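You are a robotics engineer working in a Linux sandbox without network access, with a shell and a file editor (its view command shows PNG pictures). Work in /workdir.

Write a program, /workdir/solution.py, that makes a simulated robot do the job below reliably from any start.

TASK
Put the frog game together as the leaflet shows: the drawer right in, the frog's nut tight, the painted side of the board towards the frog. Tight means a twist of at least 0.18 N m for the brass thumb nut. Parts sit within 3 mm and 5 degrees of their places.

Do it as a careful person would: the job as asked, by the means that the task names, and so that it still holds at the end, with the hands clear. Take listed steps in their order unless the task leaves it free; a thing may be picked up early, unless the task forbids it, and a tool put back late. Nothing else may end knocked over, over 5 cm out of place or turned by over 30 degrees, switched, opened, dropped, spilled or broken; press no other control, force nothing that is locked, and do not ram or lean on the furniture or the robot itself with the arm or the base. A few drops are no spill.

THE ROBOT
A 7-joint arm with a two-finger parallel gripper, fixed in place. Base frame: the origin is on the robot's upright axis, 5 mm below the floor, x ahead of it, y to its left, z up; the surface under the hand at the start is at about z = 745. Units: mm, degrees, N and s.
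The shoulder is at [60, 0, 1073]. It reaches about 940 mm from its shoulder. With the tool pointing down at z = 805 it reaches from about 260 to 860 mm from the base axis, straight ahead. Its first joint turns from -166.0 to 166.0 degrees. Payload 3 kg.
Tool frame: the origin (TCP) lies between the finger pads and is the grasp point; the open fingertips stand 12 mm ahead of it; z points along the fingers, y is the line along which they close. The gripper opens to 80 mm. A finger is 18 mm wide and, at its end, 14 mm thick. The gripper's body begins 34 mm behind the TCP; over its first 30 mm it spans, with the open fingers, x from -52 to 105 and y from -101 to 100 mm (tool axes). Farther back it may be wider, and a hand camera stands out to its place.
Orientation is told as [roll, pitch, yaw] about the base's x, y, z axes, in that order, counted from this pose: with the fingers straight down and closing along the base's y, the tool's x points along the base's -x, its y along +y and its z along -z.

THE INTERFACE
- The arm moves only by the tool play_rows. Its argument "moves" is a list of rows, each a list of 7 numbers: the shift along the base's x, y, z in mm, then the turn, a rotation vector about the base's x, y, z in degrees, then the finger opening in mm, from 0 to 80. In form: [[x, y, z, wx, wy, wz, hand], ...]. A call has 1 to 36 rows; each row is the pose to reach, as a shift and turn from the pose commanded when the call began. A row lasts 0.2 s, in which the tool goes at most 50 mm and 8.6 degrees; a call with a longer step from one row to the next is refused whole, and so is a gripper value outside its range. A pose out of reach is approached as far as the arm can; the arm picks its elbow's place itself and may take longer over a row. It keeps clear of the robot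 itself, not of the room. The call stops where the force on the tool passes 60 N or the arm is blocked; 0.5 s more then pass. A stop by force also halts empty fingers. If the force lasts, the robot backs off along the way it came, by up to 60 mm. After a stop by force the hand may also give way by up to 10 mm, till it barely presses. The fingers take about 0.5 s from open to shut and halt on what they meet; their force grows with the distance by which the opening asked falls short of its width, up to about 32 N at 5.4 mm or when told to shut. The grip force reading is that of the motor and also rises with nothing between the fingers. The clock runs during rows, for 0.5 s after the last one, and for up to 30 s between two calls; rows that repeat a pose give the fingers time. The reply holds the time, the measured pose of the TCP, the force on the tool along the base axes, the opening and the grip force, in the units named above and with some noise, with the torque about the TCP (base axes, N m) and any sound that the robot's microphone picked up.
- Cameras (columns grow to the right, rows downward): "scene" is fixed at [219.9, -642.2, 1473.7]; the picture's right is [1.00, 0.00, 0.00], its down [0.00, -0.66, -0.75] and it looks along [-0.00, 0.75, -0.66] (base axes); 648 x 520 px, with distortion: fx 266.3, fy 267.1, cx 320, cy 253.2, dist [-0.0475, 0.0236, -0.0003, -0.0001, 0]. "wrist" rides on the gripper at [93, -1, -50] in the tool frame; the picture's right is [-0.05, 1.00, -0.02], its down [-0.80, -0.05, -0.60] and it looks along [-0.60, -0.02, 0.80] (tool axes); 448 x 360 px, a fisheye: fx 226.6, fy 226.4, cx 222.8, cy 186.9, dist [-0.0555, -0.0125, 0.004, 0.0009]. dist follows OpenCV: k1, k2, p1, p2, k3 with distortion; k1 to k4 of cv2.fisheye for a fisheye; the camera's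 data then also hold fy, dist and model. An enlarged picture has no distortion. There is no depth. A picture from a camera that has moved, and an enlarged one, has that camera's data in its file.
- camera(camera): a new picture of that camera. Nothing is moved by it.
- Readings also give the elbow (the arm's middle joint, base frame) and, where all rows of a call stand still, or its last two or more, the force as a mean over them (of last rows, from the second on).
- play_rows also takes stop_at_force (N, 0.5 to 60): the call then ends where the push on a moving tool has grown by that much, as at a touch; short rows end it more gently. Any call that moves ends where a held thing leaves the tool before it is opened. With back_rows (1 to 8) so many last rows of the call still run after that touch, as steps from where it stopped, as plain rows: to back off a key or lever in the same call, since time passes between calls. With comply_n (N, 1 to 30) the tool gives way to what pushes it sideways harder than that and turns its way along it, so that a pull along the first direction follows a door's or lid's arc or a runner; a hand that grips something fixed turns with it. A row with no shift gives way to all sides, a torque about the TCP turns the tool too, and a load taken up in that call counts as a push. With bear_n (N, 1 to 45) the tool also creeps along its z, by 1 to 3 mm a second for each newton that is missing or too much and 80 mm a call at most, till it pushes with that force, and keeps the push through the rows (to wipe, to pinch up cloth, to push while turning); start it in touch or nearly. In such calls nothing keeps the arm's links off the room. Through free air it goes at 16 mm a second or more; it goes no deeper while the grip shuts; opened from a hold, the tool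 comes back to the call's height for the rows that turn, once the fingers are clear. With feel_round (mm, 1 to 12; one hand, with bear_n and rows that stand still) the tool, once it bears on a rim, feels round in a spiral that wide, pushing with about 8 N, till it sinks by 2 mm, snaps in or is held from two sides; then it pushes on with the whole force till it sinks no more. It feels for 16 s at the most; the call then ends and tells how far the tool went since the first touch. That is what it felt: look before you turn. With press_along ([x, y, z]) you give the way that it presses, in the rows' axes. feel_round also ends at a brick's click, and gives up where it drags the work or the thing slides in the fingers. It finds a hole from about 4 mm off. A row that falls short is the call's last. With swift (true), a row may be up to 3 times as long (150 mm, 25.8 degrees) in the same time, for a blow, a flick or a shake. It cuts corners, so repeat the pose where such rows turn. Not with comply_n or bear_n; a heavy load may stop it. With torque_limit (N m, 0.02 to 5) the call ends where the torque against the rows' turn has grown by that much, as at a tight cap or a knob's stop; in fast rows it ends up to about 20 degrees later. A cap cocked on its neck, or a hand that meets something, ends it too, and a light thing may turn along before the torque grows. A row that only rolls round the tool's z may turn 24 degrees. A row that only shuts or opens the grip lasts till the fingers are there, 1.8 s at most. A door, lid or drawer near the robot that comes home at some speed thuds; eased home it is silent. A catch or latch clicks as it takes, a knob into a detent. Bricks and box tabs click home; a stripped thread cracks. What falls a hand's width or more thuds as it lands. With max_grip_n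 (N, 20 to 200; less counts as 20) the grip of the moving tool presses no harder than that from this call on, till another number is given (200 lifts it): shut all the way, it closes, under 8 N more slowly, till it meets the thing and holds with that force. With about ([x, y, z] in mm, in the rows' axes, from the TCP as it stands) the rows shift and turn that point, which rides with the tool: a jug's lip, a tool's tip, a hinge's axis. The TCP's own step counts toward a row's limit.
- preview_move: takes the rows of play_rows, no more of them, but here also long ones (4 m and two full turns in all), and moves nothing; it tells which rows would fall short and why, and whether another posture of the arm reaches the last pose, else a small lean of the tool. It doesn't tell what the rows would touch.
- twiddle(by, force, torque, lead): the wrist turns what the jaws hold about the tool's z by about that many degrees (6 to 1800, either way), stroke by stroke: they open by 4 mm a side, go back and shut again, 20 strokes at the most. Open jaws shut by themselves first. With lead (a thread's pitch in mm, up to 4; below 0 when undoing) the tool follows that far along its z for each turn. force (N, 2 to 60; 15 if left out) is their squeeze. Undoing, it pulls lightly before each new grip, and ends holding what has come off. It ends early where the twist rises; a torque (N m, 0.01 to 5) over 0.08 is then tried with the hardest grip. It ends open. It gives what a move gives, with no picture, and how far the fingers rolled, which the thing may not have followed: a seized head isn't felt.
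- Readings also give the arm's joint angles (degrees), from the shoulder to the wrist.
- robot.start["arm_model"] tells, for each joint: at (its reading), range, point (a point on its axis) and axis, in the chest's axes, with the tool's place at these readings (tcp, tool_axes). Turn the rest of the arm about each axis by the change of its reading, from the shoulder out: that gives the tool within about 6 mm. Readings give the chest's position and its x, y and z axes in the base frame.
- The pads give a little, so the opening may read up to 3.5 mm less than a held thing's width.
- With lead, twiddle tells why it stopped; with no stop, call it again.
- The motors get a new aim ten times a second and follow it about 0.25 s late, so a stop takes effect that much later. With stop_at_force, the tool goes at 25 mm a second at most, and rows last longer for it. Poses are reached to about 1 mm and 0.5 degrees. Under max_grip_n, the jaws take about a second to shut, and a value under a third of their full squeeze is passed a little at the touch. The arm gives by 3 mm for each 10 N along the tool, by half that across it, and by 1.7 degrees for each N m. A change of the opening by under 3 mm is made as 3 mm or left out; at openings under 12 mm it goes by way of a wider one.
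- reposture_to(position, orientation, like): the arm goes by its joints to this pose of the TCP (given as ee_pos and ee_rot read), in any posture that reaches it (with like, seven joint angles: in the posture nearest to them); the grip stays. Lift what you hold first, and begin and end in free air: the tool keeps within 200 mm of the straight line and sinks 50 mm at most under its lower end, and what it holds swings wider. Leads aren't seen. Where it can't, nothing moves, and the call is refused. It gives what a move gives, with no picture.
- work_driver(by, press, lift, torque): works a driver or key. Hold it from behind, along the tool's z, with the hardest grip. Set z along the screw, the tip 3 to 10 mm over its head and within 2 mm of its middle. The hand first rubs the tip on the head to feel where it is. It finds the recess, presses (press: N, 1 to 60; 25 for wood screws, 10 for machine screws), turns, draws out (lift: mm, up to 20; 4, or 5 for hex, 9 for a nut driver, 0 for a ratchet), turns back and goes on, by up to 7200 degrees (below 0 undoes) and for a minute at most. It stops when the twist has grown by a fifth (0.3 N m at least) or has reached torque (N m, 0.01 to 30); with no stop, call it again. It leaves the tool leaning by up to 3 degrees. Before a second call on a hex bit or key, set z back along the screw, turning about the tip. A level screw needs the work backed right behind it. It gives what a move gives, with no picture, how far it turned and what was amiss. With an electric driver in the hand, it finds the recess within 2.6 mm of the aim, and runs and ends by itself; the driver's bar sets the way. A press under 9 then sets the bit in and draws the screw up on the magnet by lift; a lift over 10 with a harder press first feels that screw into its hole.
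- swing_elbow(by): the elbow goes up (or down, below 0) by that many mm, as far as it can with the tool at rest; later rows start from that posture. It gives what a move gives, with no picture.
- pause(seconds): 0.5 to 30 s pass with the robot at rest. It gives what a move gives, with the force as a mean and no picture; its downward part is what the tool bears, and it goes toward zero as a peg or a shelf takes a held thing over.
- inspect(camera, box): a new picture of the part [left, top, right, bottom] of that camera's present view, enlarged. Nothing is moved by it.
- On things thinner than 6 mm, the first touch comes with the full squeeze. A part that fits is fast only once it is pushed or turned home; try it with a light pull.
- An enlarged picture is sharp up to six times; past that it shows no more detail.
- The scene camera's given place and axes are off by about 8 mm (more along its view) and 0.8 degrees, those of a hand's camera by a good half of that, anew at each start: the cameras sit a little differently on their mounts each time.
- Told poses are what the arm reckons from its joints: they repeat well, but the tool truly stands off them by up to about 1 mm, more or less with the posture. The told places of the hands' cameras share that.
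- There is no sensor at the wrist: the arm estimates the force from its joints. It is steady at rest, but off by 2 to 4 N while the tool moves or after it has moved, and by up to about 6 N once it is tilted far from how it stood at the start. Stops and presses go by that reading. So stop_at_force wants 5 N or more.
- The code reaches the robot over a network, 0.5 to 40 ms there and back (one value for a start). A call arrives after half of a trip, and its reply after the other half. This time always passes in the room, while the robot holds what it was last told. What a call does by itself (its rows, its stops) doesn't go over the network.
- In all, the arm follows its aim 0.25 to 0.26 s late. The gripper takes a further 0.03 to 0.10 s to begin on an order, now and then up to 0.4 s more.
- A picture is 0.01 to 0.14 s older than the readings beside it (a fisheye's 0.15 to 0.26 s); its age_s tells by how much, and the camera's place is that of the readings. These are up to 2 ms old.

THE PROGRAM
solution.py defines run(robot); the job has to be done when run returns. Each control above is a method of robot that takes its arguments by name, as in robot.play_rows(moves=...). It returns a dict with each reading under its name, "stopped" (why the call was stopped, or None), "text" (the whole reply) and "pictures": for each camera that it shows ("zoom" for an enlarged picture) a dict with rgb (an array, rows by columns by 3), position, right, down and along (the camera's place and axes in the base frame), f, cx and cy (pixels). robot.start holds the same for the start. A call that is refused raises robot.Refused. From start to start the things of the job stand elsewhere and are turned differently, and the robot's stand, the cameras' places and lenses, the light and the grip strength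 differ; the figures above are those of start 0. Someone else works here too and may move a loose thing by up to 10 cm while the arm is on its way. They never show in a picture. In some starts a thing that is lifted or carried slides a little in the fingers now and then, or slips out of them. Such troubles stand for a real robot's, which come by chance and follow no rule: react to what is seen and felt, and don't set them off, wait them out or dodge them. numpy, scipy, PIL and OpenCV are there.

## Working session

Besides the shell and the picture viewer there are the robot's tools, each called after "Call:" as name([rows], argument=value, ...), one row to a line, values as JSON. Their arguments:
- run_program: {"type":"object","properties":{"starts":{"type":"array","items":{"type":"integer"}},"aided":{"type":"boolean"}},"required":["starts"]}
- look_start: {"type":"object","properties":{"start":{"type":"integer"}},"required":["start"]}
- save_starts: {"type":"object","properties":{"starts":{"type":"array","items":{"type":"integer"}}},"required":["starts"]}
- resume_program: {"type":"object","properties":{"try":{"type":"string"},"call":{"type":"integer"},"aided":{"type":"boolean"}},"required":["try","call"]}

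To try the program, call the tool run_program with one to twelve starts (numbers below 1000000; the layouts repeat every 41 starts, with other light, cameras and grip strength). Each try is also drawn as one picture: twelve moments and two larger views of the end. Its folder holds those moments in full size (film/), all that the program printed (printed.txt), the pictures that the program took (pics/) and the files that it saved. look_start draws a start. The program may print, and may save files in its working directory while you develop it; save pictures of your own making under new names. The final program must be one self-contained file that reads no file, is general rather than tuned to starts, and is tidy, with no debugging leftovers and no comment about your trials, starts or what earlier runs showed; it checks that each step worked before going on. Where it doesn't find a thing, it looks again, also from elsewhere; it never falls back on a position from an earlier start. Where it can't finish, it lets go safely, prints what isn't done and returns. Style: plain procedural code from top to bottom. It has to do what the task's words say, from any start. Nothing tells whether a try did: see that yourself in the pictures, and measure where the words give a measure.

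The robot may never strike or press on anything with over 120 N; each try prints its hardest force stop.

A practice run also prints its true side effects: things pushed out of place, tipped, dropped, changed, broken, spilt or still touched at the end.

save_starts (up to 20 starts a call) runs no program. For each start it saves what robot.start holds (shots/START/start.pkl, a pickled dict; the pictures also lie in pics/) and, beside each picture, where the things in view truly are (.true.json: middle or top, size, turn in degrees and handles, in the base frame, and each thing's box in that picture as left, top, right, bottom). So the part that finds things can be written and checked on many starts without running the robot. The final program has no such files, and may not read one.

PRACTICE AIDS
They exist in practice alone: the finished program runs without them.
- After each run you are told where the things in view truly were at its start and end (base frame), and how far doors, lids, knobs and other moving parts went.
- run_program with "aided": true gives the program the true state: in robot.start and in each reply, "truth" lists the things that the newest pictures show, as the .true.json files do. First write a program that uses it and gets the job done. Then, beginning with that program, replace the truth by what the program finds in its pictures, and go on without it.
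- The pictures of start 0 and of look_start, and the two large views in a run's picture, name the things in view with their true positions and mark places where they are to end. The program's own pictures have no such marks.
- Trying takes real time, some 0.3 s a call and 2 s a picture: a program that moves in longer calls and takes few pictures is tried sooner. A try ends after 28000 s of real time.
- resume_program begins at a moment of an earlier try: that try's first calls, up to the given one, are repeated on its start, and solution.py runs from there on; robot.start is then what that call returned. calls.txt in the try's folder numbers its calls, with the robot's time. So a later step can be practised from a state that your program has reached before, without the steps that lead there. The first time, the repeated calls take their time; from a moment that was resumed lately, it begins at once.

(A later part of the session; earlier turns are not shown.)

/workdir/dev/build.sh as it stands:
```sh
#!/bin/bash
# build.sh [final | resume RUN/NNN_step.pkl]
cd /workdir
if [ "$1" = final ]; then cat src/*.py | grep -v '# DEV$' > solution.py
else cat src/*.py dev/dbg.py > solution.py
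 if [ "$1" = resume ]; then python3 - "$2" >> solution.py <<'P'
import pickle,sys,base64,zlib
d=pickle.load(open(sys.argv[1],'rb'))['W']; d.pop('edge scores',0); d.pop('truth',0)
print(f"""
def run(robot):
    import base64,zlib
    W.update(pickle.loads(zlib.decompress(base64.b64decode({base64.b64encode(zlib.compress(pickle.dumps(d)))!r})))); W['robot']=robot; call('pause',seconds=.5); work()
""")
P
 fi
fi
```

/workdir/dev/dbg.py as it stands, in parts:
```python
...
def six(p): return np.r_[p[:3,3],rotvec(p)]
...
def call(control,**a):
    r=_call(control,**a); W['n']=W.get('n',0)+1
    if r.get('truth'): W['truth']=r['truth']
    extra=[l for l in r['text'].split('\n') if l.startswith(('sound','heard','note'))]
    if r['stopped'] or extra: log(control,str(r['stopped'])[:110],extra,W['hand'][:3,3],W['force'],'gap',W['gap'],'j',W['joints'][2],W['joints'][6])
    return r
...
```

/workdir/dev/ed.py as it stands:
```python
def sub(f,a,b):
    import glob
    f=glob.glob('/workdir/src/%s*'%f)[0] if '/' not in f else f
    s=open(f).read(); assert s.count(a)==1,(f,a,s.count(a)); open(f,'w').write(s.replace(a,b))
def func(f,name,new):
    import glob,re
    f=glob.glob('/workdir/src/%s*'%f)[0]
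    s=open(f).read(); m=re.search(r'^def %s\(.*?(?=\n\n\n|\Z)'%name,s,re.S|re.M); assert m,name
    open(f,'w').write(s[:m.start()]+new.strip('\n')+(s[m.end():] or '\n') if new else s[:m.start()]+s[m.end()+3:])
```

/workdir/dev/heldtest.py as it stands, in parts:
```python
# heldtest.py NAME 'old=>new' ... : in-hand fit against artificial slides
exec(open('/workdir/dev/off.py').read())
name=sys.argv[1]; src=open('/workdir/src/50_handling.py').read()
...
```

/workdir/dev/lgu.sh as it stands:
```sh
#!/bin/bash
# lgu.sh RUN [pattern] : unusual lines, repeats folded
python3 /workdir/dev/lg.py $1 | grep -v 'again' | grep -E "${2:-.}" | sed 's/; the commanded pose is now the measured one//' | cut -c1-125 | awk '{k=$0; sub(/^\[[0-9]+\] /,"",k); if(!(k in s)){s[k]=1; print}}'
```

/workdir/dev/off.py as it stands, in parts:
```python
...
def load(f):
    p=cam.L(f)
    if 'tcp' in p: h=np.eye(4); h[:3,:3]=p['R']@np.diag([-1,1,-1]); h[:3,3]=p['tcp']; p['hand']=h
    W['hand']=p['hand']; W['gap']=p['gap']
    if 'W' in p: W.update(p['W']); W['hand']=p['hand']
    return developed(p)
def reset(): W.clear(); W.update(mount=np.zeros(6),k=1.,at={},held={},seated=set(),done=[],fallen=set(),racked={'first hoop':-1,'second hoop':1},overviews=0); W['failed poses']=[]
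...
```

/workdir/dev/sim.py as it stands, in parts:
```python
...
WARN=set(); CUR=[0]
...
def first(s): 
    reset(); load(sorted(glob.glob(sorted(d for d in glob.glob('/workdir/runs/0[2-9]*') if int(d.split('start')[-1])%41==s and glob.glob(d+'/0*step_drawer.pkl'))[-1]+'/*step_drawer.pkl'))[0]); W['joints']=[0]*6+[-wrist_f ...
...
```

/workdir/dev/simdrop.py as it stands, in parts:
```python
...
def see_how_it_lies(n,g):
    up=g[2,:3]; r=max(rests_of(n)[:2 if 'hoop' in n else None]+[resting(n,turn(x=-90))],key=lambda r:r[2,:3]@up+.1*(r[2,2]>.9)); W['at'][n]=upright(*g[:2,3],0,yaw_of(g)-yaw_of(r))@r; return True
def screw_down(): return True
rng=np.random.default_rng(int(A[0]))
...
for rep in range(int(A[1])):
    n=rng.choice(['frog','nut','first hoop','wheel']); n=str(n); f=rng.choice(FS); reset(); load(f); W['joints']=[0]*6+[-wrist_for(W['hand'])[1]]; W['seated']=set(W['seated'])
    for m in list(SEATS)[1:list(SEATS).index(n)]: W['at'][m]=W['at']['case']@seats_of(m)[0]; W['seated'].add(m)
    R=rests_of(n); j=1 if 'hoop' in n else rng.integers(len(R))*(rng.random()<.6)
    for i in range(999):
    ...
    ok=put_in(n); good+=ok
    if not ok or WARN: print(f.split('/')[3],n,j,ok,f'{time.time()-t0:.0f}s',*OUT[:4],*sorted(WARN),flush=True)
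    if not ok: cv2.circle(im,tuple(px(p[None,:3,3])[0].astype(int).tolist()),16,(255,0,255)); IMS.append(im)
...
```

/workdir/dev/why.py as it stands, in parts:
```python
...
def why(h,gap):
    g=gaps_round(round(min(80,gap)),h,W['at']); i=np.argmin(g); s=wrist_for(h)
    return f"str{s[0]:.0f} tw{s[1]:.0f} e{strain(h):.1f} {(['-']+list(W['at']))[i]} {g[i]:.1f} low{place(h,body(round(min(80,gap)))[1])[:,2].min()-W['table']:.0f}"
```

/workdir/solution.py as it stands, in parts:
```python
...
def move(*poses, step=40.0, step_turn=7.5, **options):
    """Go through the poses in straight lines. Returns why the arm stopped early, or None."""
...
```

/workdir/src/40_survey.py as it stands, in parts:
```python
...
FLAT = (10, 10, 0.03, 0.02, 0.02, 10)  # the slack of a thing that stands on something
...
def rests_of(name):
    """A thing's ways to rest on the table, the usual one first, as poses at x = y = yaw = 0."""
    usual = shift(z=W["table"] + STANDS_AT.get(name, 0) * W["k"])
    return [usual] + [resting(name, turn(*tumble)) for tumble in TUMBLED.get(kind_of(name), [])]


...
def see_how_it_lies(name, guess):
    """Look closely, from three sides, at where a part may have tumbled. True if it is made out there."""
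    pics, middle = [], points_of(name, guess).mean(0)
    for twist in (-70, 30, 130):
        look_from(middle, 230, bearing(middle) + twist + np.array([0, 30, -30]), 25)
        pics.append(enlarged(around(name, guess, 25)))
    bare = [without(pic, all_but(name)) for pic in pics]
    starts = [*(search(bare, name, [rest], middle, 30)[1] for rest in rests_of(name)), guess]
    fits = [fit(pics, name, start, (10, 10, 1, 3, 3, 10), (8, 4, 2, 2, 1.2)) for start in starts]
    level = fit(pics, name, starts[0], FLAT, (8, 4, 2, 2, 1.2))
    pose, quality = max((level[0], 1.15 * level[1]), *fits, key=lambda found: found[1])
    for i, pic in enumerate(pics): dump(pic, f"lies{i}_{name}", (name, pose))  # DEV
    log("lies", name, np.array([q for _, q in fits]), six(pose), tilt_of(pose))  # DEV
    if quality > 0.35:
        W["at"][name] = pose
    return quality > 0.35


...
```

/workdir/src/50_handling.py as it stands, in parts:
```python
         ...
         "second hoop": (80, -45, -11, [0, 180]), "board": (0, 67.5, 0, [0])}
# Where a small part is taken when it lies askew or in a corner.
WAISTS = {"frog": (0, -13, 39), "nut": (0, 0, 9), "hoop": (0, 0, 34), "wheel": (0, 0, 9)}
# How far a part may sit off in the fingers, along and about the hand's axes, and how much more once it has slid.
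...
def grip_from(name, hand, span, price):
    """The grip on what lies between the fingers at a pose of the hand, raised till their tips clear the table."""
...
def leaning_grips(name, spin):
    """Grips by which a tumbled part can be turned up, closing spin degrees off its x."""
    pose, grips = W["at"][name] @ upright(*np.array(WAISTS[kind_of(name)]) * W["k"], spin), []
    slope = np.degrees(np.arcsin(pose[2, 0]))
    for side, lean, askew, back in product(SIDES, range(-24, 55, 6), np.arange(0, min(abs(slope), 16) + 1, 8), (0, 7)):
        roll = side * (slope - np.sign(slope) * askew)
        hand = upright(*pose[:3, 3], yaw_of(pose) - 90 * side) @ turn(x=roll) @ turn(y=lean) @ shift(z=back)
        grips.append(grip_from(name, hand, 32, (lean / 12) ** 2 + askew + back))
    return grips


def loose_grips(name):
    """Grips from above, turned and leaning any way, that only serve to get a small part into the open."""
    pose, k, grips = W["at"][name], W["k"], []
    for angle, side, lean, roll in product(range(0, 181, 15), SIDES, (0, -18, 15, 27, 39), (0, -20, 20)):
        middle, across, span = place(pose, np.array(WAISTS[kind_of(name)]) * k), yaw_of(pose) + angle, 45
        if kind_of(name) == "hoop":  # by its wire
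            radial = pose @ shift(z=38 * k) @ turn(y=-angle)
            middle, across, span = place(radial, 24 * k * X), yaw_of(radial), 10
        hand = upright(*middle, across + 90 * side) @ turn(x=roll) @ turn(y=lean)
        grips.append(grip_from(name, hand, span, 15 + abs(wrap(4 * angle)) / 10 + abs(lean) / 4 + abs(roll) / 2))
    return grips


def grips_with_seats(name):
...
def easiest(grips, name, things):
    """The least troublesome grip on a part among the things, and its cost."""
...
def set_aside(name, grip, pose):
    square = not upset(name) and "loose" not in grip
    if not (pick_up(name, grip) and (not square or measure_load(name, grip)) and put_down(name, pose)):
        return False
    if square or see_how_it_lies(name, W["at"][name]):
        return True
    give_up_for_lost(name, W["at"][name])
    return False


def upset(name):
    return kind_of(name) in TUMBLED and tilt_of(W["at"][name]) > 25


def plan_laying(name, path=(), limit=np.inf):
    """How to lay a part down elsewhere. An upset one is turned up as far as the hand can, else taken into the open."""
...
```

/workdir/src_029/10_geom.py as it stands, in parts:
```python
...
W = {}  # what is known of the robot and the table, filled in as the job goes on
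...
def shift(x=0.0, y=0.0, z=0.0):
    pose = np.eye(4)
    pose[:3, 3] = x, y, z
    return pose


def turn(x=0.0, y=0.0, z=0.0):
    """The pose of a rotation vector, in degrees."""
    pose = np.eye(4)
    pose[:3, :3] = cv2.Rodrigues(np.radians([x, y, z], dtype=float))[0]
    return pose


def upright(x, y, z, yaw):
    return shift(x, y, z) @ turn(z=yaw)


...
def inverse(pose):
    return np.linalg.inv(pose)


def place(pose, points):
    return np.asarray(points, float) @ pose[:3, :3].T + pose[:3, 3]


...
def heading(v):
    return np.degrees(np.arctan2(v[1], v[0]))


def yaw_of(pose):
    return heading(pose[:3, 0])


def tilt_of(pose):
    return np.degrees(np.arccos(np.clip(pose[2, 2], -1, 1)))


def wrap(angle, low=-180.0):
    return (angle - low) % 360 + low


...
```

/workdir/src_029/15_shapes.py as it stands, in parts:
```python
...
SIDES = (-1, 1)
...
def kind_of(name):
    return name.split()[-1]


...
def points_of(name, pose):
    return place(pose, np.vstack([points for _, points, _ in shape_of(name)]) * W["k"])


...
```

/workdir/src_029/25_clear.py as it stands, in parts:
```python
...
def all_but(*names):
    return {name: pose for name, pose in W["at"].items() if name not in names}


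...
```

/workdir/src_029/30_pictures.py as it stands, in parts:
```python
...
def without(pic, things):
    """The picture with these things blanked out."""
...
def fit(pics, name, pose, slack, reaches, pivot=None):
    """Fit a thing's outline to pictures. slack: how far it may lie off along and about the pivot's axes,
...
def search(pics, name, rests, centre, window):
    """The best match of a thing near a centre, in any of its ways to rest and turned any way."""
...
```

```bash
cd /workdir && python3 - <<'E'
exec(open('dev/ed.py').read())
sub('50','square = not upset(name) and "loose" not in grip','square = "loose" not in grip')
s=open('dev/simdrop.py').read()
s=s.replace("W['at'][n]=upright(*g[:2,3],0,yaw_of(g)-yaw_of(r))@r; return True","d=g@inverse(r); W['at'][n]=upright(*g[:2,3],0,heading([d[0,0]+d[1,1],d[1,0]-d[0,1]]))@r; return True")
s=s.replace("n=rng.choice(['frog','nut','first hoop','wheel'])","n=rng.choice(A[2:] or ['frog','nut','first hoop','wheel'])").replace("rng.integers(len(R))*(rng.random()<.6)","(1+rep%(len(R)-1) if A[2:] else rng.integers(len(R))*(rng.random()<.6))").replace("if not ok or WARN:","if not ok or WARN or A[2:]:")
open('dev/simdrop.py','w').write(s)
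E
(timeout 560 python3 dev/simdrop.py 1 27 frog > /tmp/o1 2>&1 &  timeout 560 python3 dev/simdrop.py 2 20 nut 'first hoop' > /tmp/o2 2>&1; wait); cut -c1-170 /tmp/o1 /tmp/o2
```

```text
022_start19 frog 1 True 5s aside-frog(68:16) aside-frog(0:16) frog:1
022_start20 frog 2 True 4s aside-frog(90:16) aside-frog(0:16) frog:1
026_start37 frog 3 True 2s aside-frog(24:16) frog:1
026_start35 frog 4 True 1s aside-frog(36:16) frog:1
026_start34 frog 5 True 3s aside-frog(90:16) aside-frog(0:16) frog:1 !pick_up:55-frog
022_start24 frog 6 False 36s aside-frog(111:0) frog:inf aside-frog(111:0) frog:inf
026_start34 frog 7 True 9s aside-frog(107:0) frog:inf slide15 aside-frog(24:16)
020_start0 frog 8 True 1s aside-frog(36:16) frog:1
026_start30 frog 9 True 1s aside-frog(36:16) frog:1
022_start25 frog 1 True 2s aside-frog(0:16) frog:1
022_start27 frog 2 True 1s aside-frog(0:16) frog:1
022_start22 frog 3 True 2s aside-frog(24:16) frog:1
026_start33 frog 4 True 2s aside-frog(90:16) aside-frog(12:16) frog:1
026_start28 frog 5 True 2s aside-frog(90:16) aside-frog(0:16) frog:1 !pick_up:59-frog
022_start22 frog 6 True 2s aside-frog(12:16) frog:1
022_start26 frog 7 True 4s aside-frog(107:16) aside-frog(12:16) frog:1 !let_go:71-frog !pick_up:62-frog
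026_start34 frog 8 True 6s aside-frog(115:16) aside-frog(24:16) frog:1 !pick_up:46-frog
020_start1 frog 9 True 1s aside-frog(36:16) frog:1
022_start27 frog 1 True 1s aside-frog(0:16) frog:1
022_start19 frog 2 True 1s aside-frog(0:16) frog:1
026_start39 frog 3 True 10s aside-frog(119:16) aside-frog(24:16) frog:1
026_start33 frog 4 True 2s aside-frog(24:16) frog:1
022_start21 frog 5 True 2s aside-frog(24:16) frog:1 !pick_up:53-frog
026_start37 frog 6 True 5s aside-frog(111:16) aside-frog(12:16) frog:1 !pick_up:53-frog
022_start26 frog 7 True 11s aside-frog(107:0) frog:inf slide12 aside-frog(24:16)
022_start20 frog 8 False 47s aside-frog(115:0) frog:inf aside-frog(115:0) frog:inf
026_start29 frog 9 True 2s aside-frog(90:16) aside-frog(36:16) frog:1
good 25
026_start34 first hoop 1 True 3s aside-first hoop(90:16) aside-first hoop(0:16) first:9
022_start23 first hoop 1 True 2s aside-first hoop(90:16) aside-first hoop(0:16) first:5
026_start30 nut 1 True 1s aside-nut(102:16) aside-nut(12:16) nut:7
026_start32 nut 2 True 3s aside-nut(90:16) aside-nut(12:16) nut:6
022_start19 first hoop 1 True 2s aside-first hoop(90:16) aside-first hoop(0:16) first:7
026_start30 nut 2 True 0s aside-nut(12:16) nut:7
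026_start29 nut 1 True 3s aside-nut(180:16) aside-nut(102:16) aside-nut(24:16) nut:7
022_start15 nut 2 True 3s aside-nut(90:16) aside-nut(12:16) nut:6
022_start15 nut 1 True 1s aside-nut(102:16) aside-nut(24:16) nut:6
026_start35 nut 2 True 4s aside-nut(90:16) aside-nut(12:16) nut:7 !pick_up:27-nut
022_start21 first hoop 1 True 1s aside-first hoop(0:16) first:16
022_start25 first hoop 1 True 3s aside-first hoop(90:16) aside-first hoop(0:16) first:6
020_start5 nut 1 True 3s aside-nut(180:16) aside-nut(102:16) aside-nut(24:16) nut:6
026_start33 nut 2 True 2s aside-nut(90:16) aside-nut(12:16) nut:7
022_start17 nut 1 True 1s aside-nut(102:16) aside-nut(24:16) nut:6
026_start30 first hoop 1 True 1s aside-first hoop(0:16) first:6
026_start37 first hoop 1 True 3s aside-first hoop(90:16) aside-first hoop(0:16) first:11
022_start27 nut 2 True 2s aside-nut(90:16) aside-nut(12:16) nut:6 !pick_up:25-drilled
026_start28 nut 1 True 1s aside-nut(102:16) aside-nut(12:16) nut:6
022_start24 nut 2 True 1s aside-nut(36:16) nut:7
good 20
```

```bash
cd /workdir && cat > dev/reglies.py <<'E'
exec(open('/workdir/dev/off.py').read())
fs=sorted(glob.glob('/workdir/runs/02[6-9]*/*lies0*.pkl'))
seen=set(); part=int(sys.argv[1]); n=0
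for f in fs:
    reset(); pics=[load(f.replace('lies0',f'lies{i}')) for i in range(3)]
    name,old=pics[0]['things'][0]; key=(f.split('/')[3],name,*np.round(old[:2,3]/25))
    if key in seen: continue
    seen.add(key); n+=1
    if n%2!=part: continue
    middle=points_of(name,old).mean(0)
    bare=[without(p,all_but(name)) for p in pics]
    starts=[search(bare,name,[r],middle,30)[1] for r in rests_of(name)]
    a=max((fit(pics,name,s,(10,10,1,3,3,10),(8,4,2,2,1.2)) for s in starts),key=lambda x:x[1])
    b=max((fit(pics,name,s,(10,10,5,10,10,10),(12,8,4,2,2,1.2)) for s in starts),key=lambda x:x[1])
    c=max((fit(pics,name,s,(10,10,5,10,10,10),(8,4,2,2,1.2)) for s in starts),key=lambda x:x[1])
    l=fit(pics,name,starts[0],FLAT,(8,4,2,2,1.2))
    d=lambda u:np.linalg.norm(points_of(name,u[0]).mean(0)-points_of(name,a[0]).mean(0))
    print(f[14:].replace('lies0_',''),f'level {l[1]:.2f} | {a[1]:.2f} t{tilt_of(a[0]):.0f} | {b[1]:.2f} t{tilt_of(b[0]):.0f} d{d(b):.0f} | {c[1]:.2f} t{tilt_of(c[0]):.0f} d{d(c):.0f}',flush=True)
E
(timeout 570 python3 dev/reglies.py 0 > /tmp/o1 2>&1 &  timeout 570 python3 dev/reglies.py 1 > /tmp/o2 2>&1; wait); cat /tmp/o1 /tmp/o2 | sort -t_ -k3 | cut -c1-130
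```

```text
027_start36/677_first_hoop.pkl level 0.04 | 0.06 t84 | 0.17 t17 d43 | 0.09 t10 d43
027_start24/550_first_hoop.pkl level 0.08 | 0.89 t90 | 0.89 t90 d0 | 0.90 t90 d0
027_start24/579_first_hoop.pkl level 0.13 | 0.82 t90 | 0.84 t90 d0 | 0.83 t90 d0
027_start24/623_first_hoop.pkl level 0.14 | 0.78 t90 | 0.82 t90 d0 | 0.81 t91 d0
027_start6/554_first_hoop.pkl level 0.24 | 0.66 t5 | 0.34 t9 d4 | 0.65 t5 d0
027_start15/660_first_hoop.pkl level 0.27 | 0.40 t1 | 0.40 t3 d1 | 0.40 t2 d0
027_start19/589_first_hoop.pkl level 0.27 | 0.74 t0 | 0.75 t0 d0 | 0.75 t0 d0
027_start36/763_first_hoop.pkl level 0.32 | 0.38 t3 | 0.50 t3 d5 | 0.54 t2 d8
027_start0/573_first_hoop.pkl level 0.35 | 0.66 t1 | 0.68 t0 d0 | 0.67 t0 d0
027_start36/720_first_hoop.pkl level 0.36 | 0.43 t3 | 0.50 t2 d7 | 0.54 t2 d5
027_start37/524_first_hoop.pkl level 0.37 | 0.64 t2 | 0.62 t3 d0 | 0.63 t3 d0
027_start1/592_first_hoop.pkl level 0.37 | 0.68 t0 | 0.69 t1 d0 | 0.68 t1 d0
027_start24/650_first_hoop.pkl level 0.80 | 0.79 t0 | 0.79 t0 d0 | 0.79 t0 d0
029_start55/182_frog.pkl level 0.00 | 0.00 t0 | 0.00 t0 d0 | 0.00 t0 d0
029_start55/273_frog.pkl level 0.01 | 0.02 t110 | 0.07 t80 d33 | 0.02 t111 d2
029_start55/227_frog.pkl level 0.01 | 0.04 t110 | 0.05 t112 d2 | 0.06 t112 d4
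029_start55/173_frog.pkl level 0.03 | 0.86 t105 | 0.88 t105 d0 | 0.89 t105 d0
029_start55/465_frog.pkl level 0.08 | 0.84 t105 | 0.81 t105 d0 | 0.82 t105 d0
027_start0/200_frog.pkl level 0.63 | 0.74 t1 | 0.74 t1 d0 | 0.74 t1 d0
027_start0/237_frog.pkl level 0.64 | 0.77 t3 | 0.77 t3 d0 | 0.77 t3 d0
029_start57/194_frog.pkl level 0.65 | 0.67 t2 | 0.71 t2 d0 | 0.71 t2 d0
028_start51/097_frog.pkl level 0.70 | 0.70 t0 | 0.70 t0 d0 | 0.70 t0 d0
029_start57/150_frog.pkl level 0.70 | 0.73 t0 | 0.73 t0 d0 | 0.73 t0 d0
027_start19/269_frog.pkl level 0.70 | 0.73 t2 | 0.71 t2 d0 | 0.71 t2 d0
027_start36/102_frog.pkl level 0.72 | 0.80 t4 | 0.81 t5 d0 | 0.81 t5 d0
028_start51/172_frog.pkl level 0.73 | 0.82 t2 | 0.82 t3 d0 | 0.82 t3 d0
027_start24/276_frog.pkl level 0.77 | 0.80 t2 | 0.80 t2 d0 | 0.80 t2 d0
027_start15/192_frog.pkl level 0.78 | 0.75 t1 | 0.76 t1 d0 | 0.76 t1 d0
027_start6/205_frog.pkl level 0.78 | 0.84 t0 | 0.86 t0 d0 | 0.86 t0 d0
027_start37/201_frog.pkl level 0.81 | 0.81 t2 | 0.82 t3 d1 | 0.82 t3 d1
027_start1/255_frog.pkl level 0.82 | 0.83 t3 | 0.86 t4 d0 | 0.86 t4 d0
028_start41/223_nut.pkl level 0.00 | 0.00 t0 | 0.00 t0 d0 | 0.00 t0 d0
028_start41/257_nut.pkl level 0.00 | 0.00 t0 | 0.00 t0 d0 | 0.00 t0 d0
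028_start41/301_nut.pkl level 0.00 | 0.00 t0 | 0.00 t0 d0 | 0.00 t0 d0
028_start41/311_nut.pkl level 0.00 | 0.00 t0 | 0.00 t0 d0 | 0.00 t0 d0
028_start41/423_nut.pkl level 0.00 | 0.00 t0 | 0.00 t0 d0 | 0.00 t0 d0
028_start41/501_nut.pkl level 0.03 | 0.03 t180 | 0.05 t1 d7 | 0.03 t180 d1
027_start15/454_nut.pkl level 0.17 | 0.21 t180 | 0.21 t173 d1 | 0.26 t173 d1
027_start15/304_nut.pkl level 0.26 | 0.86 t90 | 0.86 t89 d0 | 0.86 t89 d0
026_start31/201_nut.pkl level 0.28 | 0.89 t90 | 0.89 t90 d0 | 0.90 t90 d0
027_start15/278_nut.pkl level 0.55 | 0.94 t179 | 0.94 t179 d0 | 0.97 t180 d0
027_start19/351_nut.pkl level 0.80 | 0.92 t1 | 0.93 t1 d0 | 0.93 t1 d0
028_start43/217_nut.pkl level 0.90 | 0.94 t0 | 0.93 t0 d0 | 0.94 t0 d0
028_start45/419_nut.pkl level 0.91 | 0.97 t0 | 0.97 t1 d0 | 0.97 t1 d0
029_start63/195_nut.pkl level 0.91 | 0.97 t1 | 0.97 t1 d0 | 0.95 t1 d0
026_start34/222_nut.pkl level 0.93 | 0.96 t0 | 0.95 t1 d0 | 0.97 t0 d0
027_start1/341_nut.pkl level 0.93 | 0.97 t1 | 0.96 t1 d0 | 0.95 t1 d0
027_start36/424_nut.pkl level 0.95 | 0.96 t0 | 0.96 t1 d0 | 0.96 t0 d0
027_start24/364_nut.pkl level 0.97 | 0.98 t1 | 0.96 t1 d0 | 0.97 t1 d0
027_start37/288_nut.pkl level 0.97 | 0.99 t1 | 0.99 t0 d0 | 0.99 t0 d0
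026_start32/297_nut.pkl level 0.98 | 0.98 t0 | 0.98 t0 d0 | 0.98 t0 d0
028_start45/191_nut.pkl level 0.98 | 0.99 t0 | 0.99 t0 d0 | 0.99 t1 d0
027_start0/323_nut.pkl level 0.99 | 0.98 t1 | 0.98 t1 d0 | 0.98 t1 d0
027_start6/292_nut.pkl level 1.00 | 1.00 t1 | 0.99 t1 d0 | 0.99 t1 d0
```

```bash
cd /workdir && python3 - <<'E'
exec(open('dev/ed.py').read())
sub('40','(10, 10, 1, 3, 3, 10)','(10, 10, 5, 10, 10, 10)')
E
dev/build.sh resume runs/029_start55/182_step_frog.pkl; for s in 52 53 54 56 57 58 59 60 61 62 63; do dev/lgu.sh 029_start$s 'AMISS|stuck|SLID|left the|blocked|BAD|SHORT|lies|aside' | cut -c1-150; done
```

```text
[112] AMISS frog
[156] SLID 0.55 0.76
[337] SLID 0.34 0.86
[372] SLID 0.53 0.85
[55] AMISS drawer
[90] aside drawer 0 16 (10, ([381.1, 668.1, 730.2, 0., 0., 150.]))
[129] SLID 0.39 0.78
[132] SLID 0.55 0.88
[140] SLID 0.55 0.86
[148] SLID 0.56 0.89
[156] SLID 0.55 0.90
[164] SLID 0.57 0.91
[340] SLID 0.61 1.00
[424] stuck second hoop 7.68
[446] SLID 0.91 1.00
[83] play_rows row 7: the held thing left the tool [] [189. 665.8 807.5] [0. -1.9 -1.5] gap 0.00 j -1.00 31.00
[83] AMISS drawer
[291] SLID 0.46 0.85
[326] SLID 0.48 0.82
[361] SLID 0.54 0.76
[363] SLID 0.89 1.00
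[119] play_rows row 4: the held thing left the tool [] [503.5 -458.8 921.8] [-1.5 0. 0.7] gap 0.00 j 20.10 12.40
[119] AMISS frog
[150] lies frog [0.7 0.1 0.0 0.0 0.2 0.7] [548.3 -435.8 746.7 -0. 0. 50.71] 0.00
[164] play_rows row 7: the held thing left the tool [] [558.7 -446.6 820.7] [-2. 1.1 4.3] gap 0.00 j 28.70 13.60
[194] lies frog [0.6 0.1 0.0 0.0 0.2 0.6] [536.3 -412.6 746.8 0. 0. 55.84] 0.00
[339] SLID 0.00 1.00
[423] stuck second hoop 9.11
[52] aside wheel 0 16 (73, ([137.5, 401.0, 748., 0., 0., -30.]))
[153] SLID 0.57 0.77
[290] SLID 0.52 0.82
[328] SLID 0.53 0.85
[363] SLID 0.49 0.83
[275] SLID 0.51 0.90
[52] aside wheel 0 16 (10, ([343.8, 733.3, 753.8, 0., 0., 120.]))
[137] SLID 0.56 0.78
[263] SLID 0.73 1.00
[300] SLID 0.65 0.88
[338] SLID 0.64 0.85
[55] AMISS drawer
[164] stuck frog 12.12
[344] SLID 0.44 0.86
[374] SLID 0.64 0.89
[164] play_rows row 4: the held thing left the tool ['heard: thud'] [646.6 -65. 910.] [0. 1.1 2.6] gap 0.00 j 0.60 -80.10
[164] AMISS nut
[195] lies nut [0.9 0.8 0.3 0.3] [646.0 -65.8 737.7 -0. -0. 37.35] 0.00
[367] SLID 0.60 0.84
[401] SLID 0.34 0.80
```

Call:
resume_program(try="029_start55", call=182)

```text
start 55: the program ran to its end; ended at 1152 s after 264 calls; force stops 1, the hardest at 60 N; side effects: none; picture: runs/030_start55/film.png
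truly, at the start (base frame, mm): frog game case middle [488.0, 432.0, 797.0], turned -47.0 degrees; scoring drawer middle [129.0, 497.0, 758.0], turned -63.0 degrees; green frog middle [476.0, 197.0, 765.0], turned 122.0 degrees; paddle wheel middle [374.0, 300.0, 748.0], turned 31.0 degrees; painted back board middle [751.0, 308.0, 804.0], turned 155.0 degrees; brass hoop middle [629.0, 242.0, 775.0], turned 145.0 degrees; brass hoop middle [707.0, 187.0, 775.0], turned 145.0 degrees; brass thumb nut middle [583.0, 34.0, 741.0], turned -146.0 degrees
truly, at the end (base frame, mm): frog game case middle [381.0, 546.0, 797.0], turned -43.0 degrees; scoring drawer middle [372.0, 535.0, 767.0], turned -43.0 degrees; green frog middle [622.0, 189.0, 773.0], turned 105.0 degrees; paddle wheel middle [374.0, 300.0, 748.0], turned 31.0 degrees; painted back board middle [751.0, 308.0, 804.0], turned 155.0 degrees; brass hoop middle [629.0, 243.0, 775.0], turned 144.0 degrees; brass hoop middle [707.0, 187.0, 775.0], turned 144.0 degrees; brass thumb nut middle [583.0, 34.0, 741.0], turned -146.0 degrees; drilled block middle [668.0, 215.0, 743.0], turned -36.0 degrees; grooved block middle [751.0, 308.0, 748.0], turned -25.0 degrees
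```

```bash
cd /workdir; cut -c1-200 runs/030_start55/log.txt | head -40; cat dev/why.py
```

```text
[186] 186_look_case [ 1.03 -0.39 -0.04 -0.    0.    0.07] 0.99
[188] sits frog 0.09 1.03 0.00 False
[191] 191_look_case [-0.34 -0.25 -0.25  0.    0.   -0.03] 0.97
[193] sits frog 0.07 1.45 0.00 False
[196] 196_look_case [0.55 0.51 0.1  0.   0.   0.06] 0.98
[198] sits frog 0.06 3.33 0.00 False
[198] AMISS frog
[219] again [-0.83  0.11  0.18  0.    0.   -0.02] 0.84
[219] fallen frog 0.49
[229] lies frog [0.07 0.08 0.13 0.25 0.12 0.23 0.94 0.93 0.29 0.12 0.94] [601.5  158.67 770.77 107.52  82.81 102.46] 105.32
[229] aside frog 105 0
[229] plan frog inf None
[229] room 4.59 4.59 4.59
[229] aside frog 105 0
[229] plan frog inf None
[229] room 4.59 4.59 4.59
[229] aside frog 105 0
[229] plan frog inf None
[229] room 4.59 4.59 4.59
[229] aside frog 105 0
[229] plan frog inf None
[229] room 4.59 4.59 4.59
[229] aside frog 105 0
[229] plan frog inf None
[229] room 4.59 4.59 4.59
[229] AMISS frog
[250] again [ 0.26  0.03  0.01 -0.   -0.01 -0.14] 0.88
[250] fallen frog 0.39
[260] lies frog [0.09 0.08 0.06 0.26 0.14 0.23 0.9  0.9  0.19 0.12 0.9 ] [601.58 158.5  771.07 107.56  82.83 102.52] 105.32
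[260] aside frog 105 0
[260] plan frog inf None
[260] room 4.70 4.70 4.70
[260] aside frog 105 0
[260] plan frog inf None
[260] room 4.70 4.70 4.70
[260] aside frog 105 0
[260] plan frog inf None
[260] room 4.70 4.70 4.70
[260] aside frog 105 0
[260] plan frog inf None
exec(open('/workdir/dev/maps.py').read().split("if __name__")[0])
def why(h,gap):
    g=gaps_round(round(min(80,gap)),h,W['at']); i=np.argmin(g); s=wrist_for(h)
    return f"str{s[0]:.0f} tw{s[1]:.0f} e{strain(h):.1f} {(['-']+list(W['at']))[i]} {g[i]:.1f} low{place(h,body(round(min(80,gap)))[1])[:,2].min()-W['table']:.0f}"
```

```bash
cd /workdir && python3 - <<'E'
exec(open('dev/ed.py').read())
sub('50','''# Where a small part is taken when it lies askew or in a corner.
WAISTS = {"frog": (0, -13, 39), "nut": (0, 0, 9), "hoop": (0, 0, 34), "wheel": (0, 0, 9)}''',
'''# Where a small part is taken when it lies askew or in a corner, the best place first.
WAISTS = {"frog": [(0, -13, 39), (55, 0, 2)], "nut": [(0, 0, 9)], "hoop": [(0, 0, 34)], "wheel": [(0, 0, 9)]}''')
sub('50','upright(*np.array(WAISTS[kind_of(name)]) * W["k"], spin)','upright(*np.array(WAISTS[kind_of(name)][0]) * W["k"], spin)')
func('50','loose_grips','''def loose_grips(name):
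    """Grips from above, turned and leaning any way, that only serve to get a small part into the open."""
    pose, k, grips = W["at"][name], W["k"], []
    waists = place(pose, np.array(WAISTS[kind_of(name)]) * k)
    for middle, angle, side, lean, roll in product(waists, range(0, 181, 15), SIDES, (0, -18, 15, 27, 39), (0, -20, 20)):
        across, span = yaw_of(pose) + angle, 45
        if kind_of(name) == "hoop":  # by its wire
            radial = pose @ shift(z=38 * k) @ turn(y=-angle)
            middle, across, span = place(radial, 24 * k * X), yaw_of(radial), 10
        hand = upright(*middle, across + 90 * side) @ turn(x=roll) @ turn(y=lean)
        grips.append(grip_from(name, hand, span, 15 + abs(wrap(4 * angle)) / 10 + abs(lean) / 4 + abs(roll) / 2))
    return grips
''')
E
cat > /tmp/p.py <<'E'
exec(open('/workdir/dev/why.py').read())
reset(); load(sorted(glob.glob('runs/030_start55/*step_frog.pkl'))[1]); W['seated']=set(W['seated'])
t=time.time(); g,pose=plan_laying('frog'); print(time.time()-t,g['width'],g['price'],g['take'],why(W['at']['frog']@g['take'],g['width']+16))
G=sorted(((easiest([g],'frog',W['at'])[1],i,g) for i,g in enumerate(loose_grips('frog'))))[:10]
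for c,i,g in G: print(round(c),round(g['width']),g['take'][:3,1],g['take'][:3,3])
E
python3 /tmp/p.py
```

```text
Traceback (most recent call last):
  File "/tmp/p.py", line 2, in <module>
    reset(); load(sorted(glob.glob('runs/030_start55/*step_frog.pkl'))[1]); W['seated']=set(W['seated'])
             ~~~~^^^^^^^^^^^^^^^^^^^^^^^^^^^^^^^^^^^^^^^^^^^^^^^^^^^^^^^^^
  File "<string>", line 11, in load
  File "/workdir/src/30_pictures.py", line 70, in developed
    pic["image"] = image / W[cast]
                   ~~~~~~^~~~~~~~~
ValueError: operands could not be broadcast together with shapes (360,448,0) (3,) 
```

```bash
cd /workdir; grep -n "WAISTS" src/*.py | cut -c1-150; cat > /tmp/p.py <<'E'
exec(open('/workdir/dev/why.py').read())
reset(); W.update(pickle.load(open(sorted(glob.glob('runs/030_start55/*step_frog.pkl'))[1],'rb'))['W']); W['seated']=set(W['seated'])
t=time.time(); g,pose=plan_laying('frog'); print(time.time()-t,g['width'],g['price'],g['take'],why(W['at']['frog']@g['take'],g['width']+16))
G=sorted(((easiest([g],'frog',W['at'])[1],i,g) for i,g in enumerate(loose_grips('frog'))))[:10]
for c,i,g in G: print(c,round(g['width']),g['take'][:3,1],g['take'][:3,3])
E
python3 /tmp/p.py
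```

```text
src/50_handling.py:8:WAISTS = {"frog": [(0, -13, 39), (55, 0, 2)], "nut": [(0, 0, 9)], "hoop": [(0, 0, 34)], "wheel": [(0, 0, 9)]}
src/50_handling.py:67:    pose, grips = W["at"][name] @ upright(*np.array(WAISTS[kind_of(name)][0]) * W["k"], spin), []
src/50_handling.py:79:    waists = place(pose, np.array(WAISTS[kind_of(name)]) * k)
src/50_handling.py:245:        if kind_of(name) in WAISTS and easiest(grips, name, W["at"])[1] > 100:
aside frog 105 16 (37, array([ 509.58,  149.39,  770.77,  -15.1 , -116.29,  -71.65]))
5.913743734359741 16.770695300486633 19.5 [[ 0.91 -0.    0.41 59.  ]
 [-0.38 -0.36  0.85  0.09]
 [ 0.15 -0.93 -0.33  2.38]
 [ 0.    0.    0.    1.  ]] str491 tw116 e0.0 frog 7.2 low62
19.938503442540792 11 [-0.   -0.36 -0.93] [59.    0.94  4.62]
20.730041392050783 17 [-0.   -0.36 -0.93] [59.    0.09  2.38]
21.59834012870006 11 [-0.    0.36  0.93] [59.    0.94  4.62]
21.644085281004326 12 [-0.   -0.36 -0.93] [59.    0.63  3.79]
21.657589255970315 17 [-0.    0.36  0.93] [59.    0.09  2.38]
22.534659274407243 23 [ 0.19 -0.51 -0.84] [58.93  0.2   2.47]
23.83347159985204 10 [-0.19 -0.18 -0.96] [59.62  0.59  5.28]
23.838376592122994 10 [0.19 0.18 0.96] [59.62  0.59  5.28]
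24.269265023715192 12 [-0.   -0.36 -0.93] [59.    0.63  3.79]
24.84310307839725 17 [-0.    0.36  0.93] [59.    0.09  2.38]
```

```bash
cd /workdir && python3 - <<'E'
exec(open('dev/ed.py').read())
func('50','loose_grips','''def loose_grips(name):
    """Grips from above, turned and leaning any way, that only serve to get a small part into the open."""
    pose, k, grips = W["at"][name], W["k"], []
    waists = enumerate(place(pose, np.array(WAISTS[kind_of(name)]) * k))
    for (rank, middle), angle, side in product(waists, range(0, 181, 15), SIDES):
        across, span = yaw_of(pose) + angle, 45
        if kind_of(name) == "hoop":  # by its wire
            radial = pose @ shift(z=38 * k) @ turn(y=-angle)
            middle, across, span = place(radial, 24 * k * X), yaw_of(radial), 10
        for lean, roll in product((0, -18, 15, 27, 39), (0, -20, 20)):
            hand = upright(*middle, across + 90 * side) @ turn(x=roll) @ turn(y=lean)
            grip = grip_from(name, hand, span, abs(wrap(4 * angle)) / 10 + abs(lean) / 4 + abs(roll) / 2)
            grips.append(dict(grip, price=grip["price"] + 15 + 2 * rank * grip["width"]))  # a plate, square on
    return grips
''')
E
python3 /tmp/p.py | head -9; ls runs/030_start55/*step_frog.pkl; dev/build.sh resume runs/030_start55/229_step_frog.pkl; sed -n 228,230p runs/030_start55/calls.txt
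```

```text
aside frog 105 16 (62, array([ 509.58,  149.39,  770.77,  -15.1 , -116.29,  -71.65]))
5.92329216003418 10.96968691354711 36.939373827094215 [[ 0.74 -0.    0.67 59.  ]
 [-0.63 -0.36  0.69  0.94]
 [ 0.24 -0.93 -0.26  4.62]
 [ 0.    0.    0.    1.  ]] str487 tw84 e0.0 frog 2.2 low65
41.87787726963501 11 [-0.   -0.36 -0.93] [59.    0.94  4.62]
43.537713955794295 11 [-0.    0.36  0.93] [59.    0.94  4.62]
44.535188241660585 10 [-0.19 -0.18 -0.96] [59.62  0.59  5.28]
44.540093233931515 10 [0.19 0.18 0.96] [59.62  0.59  5.28]
runs/030_start55/183_step_frog.pkl
runs/030_start55/229_step_frog.pkl
runs/030_start55/260_step_frog.pkl
runs/030_start55/291_step_frog.pkl
runs/030_start55/322_step_frog.pkl
runs/030_start55/353_step_frog.pkl
runs/030_start55/384_step_frog.pkl
runs/030_start55/415_step_frog.pkl
228 450.7 s pause
229 450.7 s inspect
230 481.6 s play_rows
```

Call:
resume_program(try="030_start55", call=229)

```text
start 55: the program ran to its end; ended at 1249 s after 378 calls; force stops 0; side effects: none; picture: runs/031_start55/film.png
truly, at the start (base frame, mm): frog game case middle [488.0, 432.0, 797.0], turned -47.0 degrees; scoring drawer middle [129.0, 497.0, 758.0], turned -63.0 degrees; green frog middle [476.0, 197.0, 765.0], turned 122.0 degrees; paddle wheel middle [374.0, 300.0, 748.0], turned 31.0 degrees; painted back board middle [751.0, 308.0, 804.0], turned 155.0 degrees; brass hoop middle [629.0, 242.0, 775.0], turned 145.0 degrees; brass hoop middle [707.0, 187.0, 775.0], turned 145.0 degrees; brass thumb nut middle [583.0, 34.0, 741.0], turned -146.0 degrees
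truly, at the end (base frame, mm): frog game case middle [382.0, 542.0, 797.0], turned -44.0 degrees; scoring drawer middle [372.0, 531.0, 767.0], turned -44.0 degrees; green frog middle [407.0, 542.0, 839.0], turned -44.0 degrees; paddle wheel middle [349.0, 508.0, 837.0], turned -44.0 degrees; painted back board middle [433.0, 593.0, 872.0], turned -44.0 degrees; brass hoop middle [410.0, 448.0, 830.0], turned 135.0 degrees; brass hoop middle [287.0, 568.0, 830.0], turned -44.0 degrees; brass thumb nut middle [444.0, 511.0, 819.0], turned -53.0 degrees; leaflet middle [603.0, 639.0, 860.0], turned -38.0 degrees
```

```bash
cd /workdir; cut -c1-180 runs/031_start55/log.txt | head -30; grep -E "twiddled" runs/029_start*/log.txt | awk '$3>0' | sed 's/runs\/029_//; s/\/log.txt//' | cut -c1-110
```

```text
[230] aside frog 105 16 (62, array([ 509.58,  149.39,  770.77,  -15.1 , -116.29,  -71.65]))
[233] 233_look_frog [ 0.36 -0.23  0.31 -0.08 -0.08  0.03] 0.99
[236] 236_look_frog [ 0.01 -0.07 -0.16  0.02  0.02 -0.01] 1.00
[243] grip frog 4.20 10.97 [ 0.17 -0.08  0.06 -0.1   0.1  -0.02] 
[260] lies frog [0.06 0.1  0.24 0.16 0.14 0.18 0.88 0.88 0.04 0.16 0.88] [ 515.73  151.88  767.95  -17.9  -111.05  -94.13] 94.56
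[260] aside frog 0 16 (33, array([509.58, 149.39, 733.01,   0.  ,   0.  , -85.84]))
[263] 263_look_frog [-0.12  0.1   0.14  0.02  0.03 -0.  ] 0.93
[266] 266_look_frog [ 0.54 -0.37 -0.08 -0.03 -0.05  0.  ] 0.62
[272] grip frog 39.80 42.89 [-0.02 -0.19  0.03 -0.05 -0.2  -0.11] 
[276] play_rows stopped in row 11: the force on the tool changed by as much as was asked; the commanded pose now lies on the r [] [500.1 146.5 785.9] [-1.2  1.2 -0.7] gap 39.80 j 5
[288] lies frog [0.85 0.24 0.04 0.06 0.05 0.16 0.11 0.15 0.15 0.15 0.86] [508.97 145.74 733.     0.     0.   -85.56] 0.00
[288] plan frog 1.19 (array([  0.  , -13.95,  43.77,   0.  ,   0.  , -90.  ]), np.float64(0.0))
[291] 291_look_frog [-0.33 -0.19 -0.    0.    0.    0.51] 0.61
[294] 294_look_frog [ 0.26  0.19 -0.    0.    0.   -0.21] 0.76
[301] grip frog 41.50 41.84 [ 0.02 -0.06  0.06 -0.1  -0.2   0.25] 
[305] 305_held_frog [ 0.2  -0.23 -0.05 -0.13  0.26 -0.33] 0.85
[307] 307_look_case [-0.16 -0.46 -0.05  0.   -0.   -0.  ] 0.78
[311] 311_held_frog [ 0.81 -0.06  0.02  0.02  0.17 -1.02] 0.61
[313] 313_look_case [ 0.09  0.47  0.04  0.   -0.    0.06] 0.90
[318] play_rows stopped in row 6: the force on the tool changed by as much as was asked; the commanded pose now lies on the ro [] [386.1 551.9 865. ] [ 0.7 -1.9 -3.9] gap 41.50 j 5
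[318] stuck frog 14.25
[319] play_rows stopped in row 2: it sank and bears again, or is held from two sides; the commanded pose is now the measured o [] [385.7 550.3 850.9] [ 1.9  1.1 -1.7] gap 41.50 j 4
[320] play_rows stopped in row 4: the force on the tool changed by as much as was asked; the commanded pose now lies on the ro [] [385.6 550.5 850.7] [ 1.6  1.  -0.6] gap 41.50 j 4
[320] lowered frog (0, 0) [ 0.59 -1.5   0.17  0.92  0.02 -1.48]
[326] 326_look_case [ 0.65 -0.55  0.08 -0.    0.   -0.08] 0.99
[328] sits frog 0.60 0.98 0.01 False
[328] plan nut 7.03 (array([  0.  ,   0.  ,  19.02,   0.  ,   0.  , 105.  ]), np.float64(180.0))
[331] 331_look_nut [ 1.    0.32  0.    0.    0.   -0.71] 0.98
[334] 334_look_nut [-0.11  0.34  0.    0.    0.    0.13] 0.99
[340] grip nut 25.80 25.75 [ 0.08 -0.32  0.13 -0.3  -0.1  -0.05] 
start52:[277] twiddled 6.50 [ -0.91   0.69  -0.44  -0.    -0.12 -14.49] 36.10
start52:[279] twiddled 6.67 [ 0.37  0.96 -0.44  0.01 -0.22 -0.79] 35.80
start53:[318] twiddled 6.17 [ -0.06   0.75  -0.19  -0.08   0.11 -14.66] 36.10
start53:[320] twiddled 6.33 [-1.23  0.77 -0.19  0.01  0.19 -1.96] 37.50
start54:[271] twiddled 5.00 [ -0.07   0.1   -0.25   0.15   0.17 -14.16] 38.90
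start54:[273] twiddled 5.17 [-0.25  0.58 -0.15 -0.08 -0.22 -0.36] 39.20
start56:[241] twiddled 6.67 [ -1.15   1.44   0.51   0.14   0.18 -26.38] 36.00
start56:[243] twiddled 6.83 [ 0.25  0.67 -0.09 -0.01  0.01 -4.98] 36.40
start57:[320] twiddled 5.33 [ 0.4  -0.34  0.04  0.04  0.4  -7.29] 38.90
start57:[322] twiddled 5.50 [-0.   -0.23  0.34  0.01  0.1  -2.89] 40.00
start58:[268] twiddled 6.00 [ -0.56  -0.11   0.06   0.06   0.18 -21.64] 38.10
start58:[270] twiddled 6.17 [ 0.04  0.43 -0.23 -0.09 -0.21 -5.34] 38.10
start59:[272] twiddled 7.17 [ -1.06   0.7    0.03   0.04   0.19 -14.32] 35.90
start59:[274] twiddled 7.33 [ 0.59  1.81  0.63  0.02  0.19 -2.52] 37.20
start60:[223] twiddled 5.17 [ -0.32   0.46   0.22   0.01  -0.11 -11.25] 36.10
start60:[225] twiddled 5.33 [ -0.25   1.07   0.12   0.    -0.11 -12.25] 37.00
start61:[244] twiddled 5.33 [  0.15  -0.23   0.15   0.19  -0.14 -17.41] 39.20
start61:[246] twiddled 5.50 [  0.18   0.3    0.35  -0.04  -0.21 -26.11] 40.10
start62:[284] twiddled 6.67 [  0.06  -0.2   -0.41  -0.22  -0.17 -13.62] 34.90
start62:[286] twiddled 6.83 [  0.49  -0.06  -0.31   0.03   0.1  -30.12] 34.90
start63:[309] twiddled 7.17 [  0.51  -0.95  -0.47  -0.1    0.01 -19.82] 38.20
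start63:[311] twiddled 7.33 [  1.96  -0.37   0.03  -0.1    0.01 -27.82] 38.20
```

```bash
cd /workdir && sed -n 278,288p runs/029_start62/calls.txt; grep -E "^\[(20[0-9]|28[0-9])\]" runs/029_start62/log.txt | cut -c1-260; cat src/*.py dev/dbg.py > solution.py; cat >> solution.py <<'E'

def run(robot):
    W.update(robot=robot,opening=35,n=0); call('pause',seconds=.5); start=W['hand']
    def tr():
        r=call('camera',camera='wrist'); return [(t['name'][-4:],t.get('yaw'),t.get('centre')) for t in r['truth'] if t['name'] in('brass thumb nut','frog game case')]
    print(tr())
    for i in range(8):
        move(start,step_turn=8)
        r=call('twiddle',by=60,force=60,torque=.28,lead=1.0)
        print(i,[l for l in r['text'].split('\n') if not l.startswith(('chest','elbow','joint','time','ee_','grasp'))],six(inverse(start)@W['hand']),tr())
E
```

```text
278 671.6 s twiddle
279 673.8 s play_rows
280 679.9 s twiddle
281 682.0 s play_rows
282 687.8 s twiddle
283 689.9 s play_rows
284 702.8 s twiddle
285 703.8 s play_rows
286 717.4 s twiddle
287 718.3 s play_rows
288 719.7 s play_rows
[203] play_rows stopped in row 7: the force on the tool changed by as much as was asked; the commanded pose now lies on the ro [] [469.5 414.  830.6] [-1.3  1.2  2.5] gap 22.30 j 2.60 0.90
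[203] lowered nut (0, 0) [ 0.86  0.43  5.94  0.15 -0.26 -0.02]
[204] twiddled 0.00 [  0.14   0.16   5.39  -0.     0.   -59.92] 35.10
[284] twiddle the twist at the wrist rose to the torque asked for [] [469.6 413.9 824.5] [-0.1  0.2 -0.4] gap 34.90 j 11.90 20.70
[284] twiddled 6.67 [  0.06  -0.2   -0.41  -0.22  -0.17 -13.62] 34.90
[286] twiddle the twist at the wrist rose to the torque asked for [] [469.8 414.3 824.6] [-1.   0.4 -0.4] gap 34.90 j 9.10 34.90
[286] twiddled 6.83 [  0.49  -0.06  -0.31   0.03   0.1  -30.12] 34.90
[289] plan wheel 19.71 (array([  0.  ,   4.46,   4.01, -37.5 ,  37.5 ,  84.22]), np.float64(0.0))
```

Call:
resume_program(try="029_start62", call=279, aided=true)

```text
start 62: the program ran to its end; ended at 768 s after 26 calls; force stops 0; side effects: the hand isn't clear of rana nut; picture: runs/032_start62/film.png
truly, at the start (base frame, mm): frog game case middle [468.0, 303.0, 795.0], turned 59.0 degrees; scoring drawer middle [259.0, 607.0, 760.0], turned -152.0 degrees; green frog middle [546.0, 81.0, 767.0], turned 88.0 degrees; paddle wheel middle [399.0, 522.0, 752.0], turned 62.0 degrees; painted back board middle [799.0, 209.0, 801.0], turned 168.0 degrees; brass hoop middle [686.0, 166.0, 775.0], turned 159.0 degrees; brass hoop middle [764.0, 136.0, 775.0], turned 159.0 degrees; brass thumb nut middle [687.0, 28.0, 746.0], turned -52.0 degrees
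truly, at the end (base frame, mm): frog game case middle [420.0, 381.0, 795.0], turned 16.0 degrees; scoring drawer middle [423.0, 369.0, 769.0], turned 16.0 degrees; green frog middle [431.0, 400.0, 831.0], turned 16.0 degrees; paddle wheel middle [399.0, 522.0, 752.0], turned 62.0 degrees; painted back board middle [799.0, 209.0, 801.0], turned 168.0 degrees; brass hoop middle [686.0, 166.0, 775.0], turned 159.0 degrees; brass hoop middle [764.0, 136.0, 775.0], turned 159.0 degrees; brass thumb nut middle [471.0, 415.0, 814.0], turned -123.0 degrees; leaflet middle [707.0, 561.0, 879.0], turned -37.0 degrees; drilled block middle [725.0, 151.0, 748.0], turned -21.0 degrees; grooved block middle [799.0, 209.0, 752.0], turned -12.0 degrees
.3    0.09   0.05 -59.8 ] [('case', 16.0, [420.0, 381.0, 795.0]), (' nut', -1.0, [471.0, 415.0, 814.0])]
1 ['wrist_force: [-2.0, 1.1, 0.7]', 'mean force: [-1.73, 0.83, -0.05]', 'wrist_torque: [-0.12, -0.3, 0.01]', 'finger_gap: 34.9', 'fingers rolled: 60.0', 'strokes: 1'] [  1.44   1.68   0.4   -0.04   0.25 -60.1 ] [('case', 16.0, [420.0, 381.0, 795.0]), (' nut', -61.0, [471.0, 415.0, 814.0])]
2 ['wrist_force: [-0.9, -0.8, 2.2]', 'mean force: [-0.92, -0.71, 2.21]', 'wrist_torque: [0.16, -0.17, -0.06]', 'finger_gap: 34.3', 'fingers rolled: 41.0', 'strokes: 2', 'stopped: the twist at the wrist rose to the torque asked for'] [ 2.12 -0.45 -0.6   0.1   0.   -5.6 ] [('case', 16.0, [420.0, 381.0, 795.0]), (' nut', -106.0, [471.0, 415.0, 814.0])]
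3 ['wrist_force: [-2.2, -0.4, 0.2]', 'mean force: [-2.28, -0.2, 0.31]', 'wrist_torque: [0.02, -0.26, -0.08]', 'finger_gap: 34.9', 'fingers rolled: 12.0', 'strokes: 2', 'stopped: the twist at the wrist rose to the torque asked for'] [ -0.21   0.5    0.2    0.1    0.02 -23.  ] [('case', 16.0, [421.0, 381.0, 795.0]), (' nut', -113.0, [471.0, 415.0, 814.0])]
4 ['wrist_force: [-1.2, 1.2, 0.1]', 'mean force: [-1.21, 1.3, 0.17]', 'wrist_torque: [-0.11, -0.23, 0.07]', 'finger_gap: 34.9', 'fingers rolled: 1.0', 'strokes: 2', 'stopped: the twist at the wrist rose to the torque asked for'] [ 0.21  0.07 -0.2   0.1   0.1  -5.  ] [('case', 16.0, [420.0, 381.0, 795.0]), (' nut', -123.0, [471.0, 415.0, 814.0])]
5 ['wrist_force: [-0.7, -1.5, 0.7]', 'mean force: [-0.71, -1.46, 0.75]', 'wrist_torque: [0.17, -0.02, 0.09]', 'finger_gap: 34.9', 'fingers rolled: 1.0', 'strokes: 2', 'stopped: the twist at the wrist rose to the torque asked for'] [ 0.64 -0.08 -0.4   0.1   0.1  -3.3 ] [('case', 16.0, [420.0, 381.0, 795.0]), (' nut', -123.0, [471.0, 415.0, 814.0])]
6 ['wrist_force: [-0.5, 0.8, 0.3]', 'mean force: [-0.4, 0.74, 0.2]', 'wrist_torque: [0.06, -0.08, 0.01]', 'finger_gap: 34.9', 'fingers rolled: 1.0', 'strokes: 2', 'stopped: the twist at the wrist rose to the torque asked for'] [ 0.15  0.42 -0.7   0.1   0.1  -2.4 ] [('case', 16.0, [420.0, 381.0, 795.0]), (' nut', -122.0, [471.0, 415.0, 814.0])]
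7 ['wrist_force: [-1.0, -0.4, 0.6]', 'mean force: [-0.84, -0.47, 0.7]', 'wrist_torque: [-0.01, -0.14, -0.24]', 'finger_gap: 34.9', 'fingers rolled: 1.0', 'strokes: 2', 'stopped: the twist at the wrist rose to the torque asked for'] [ 0.29  0.42 -0.4   0.1   0.1  -4.1 ] [('case', 16.0, [420.0, 381.0, 795.0]), (' nut', -123.0, [471.0, 415.0, 814.0])]
```

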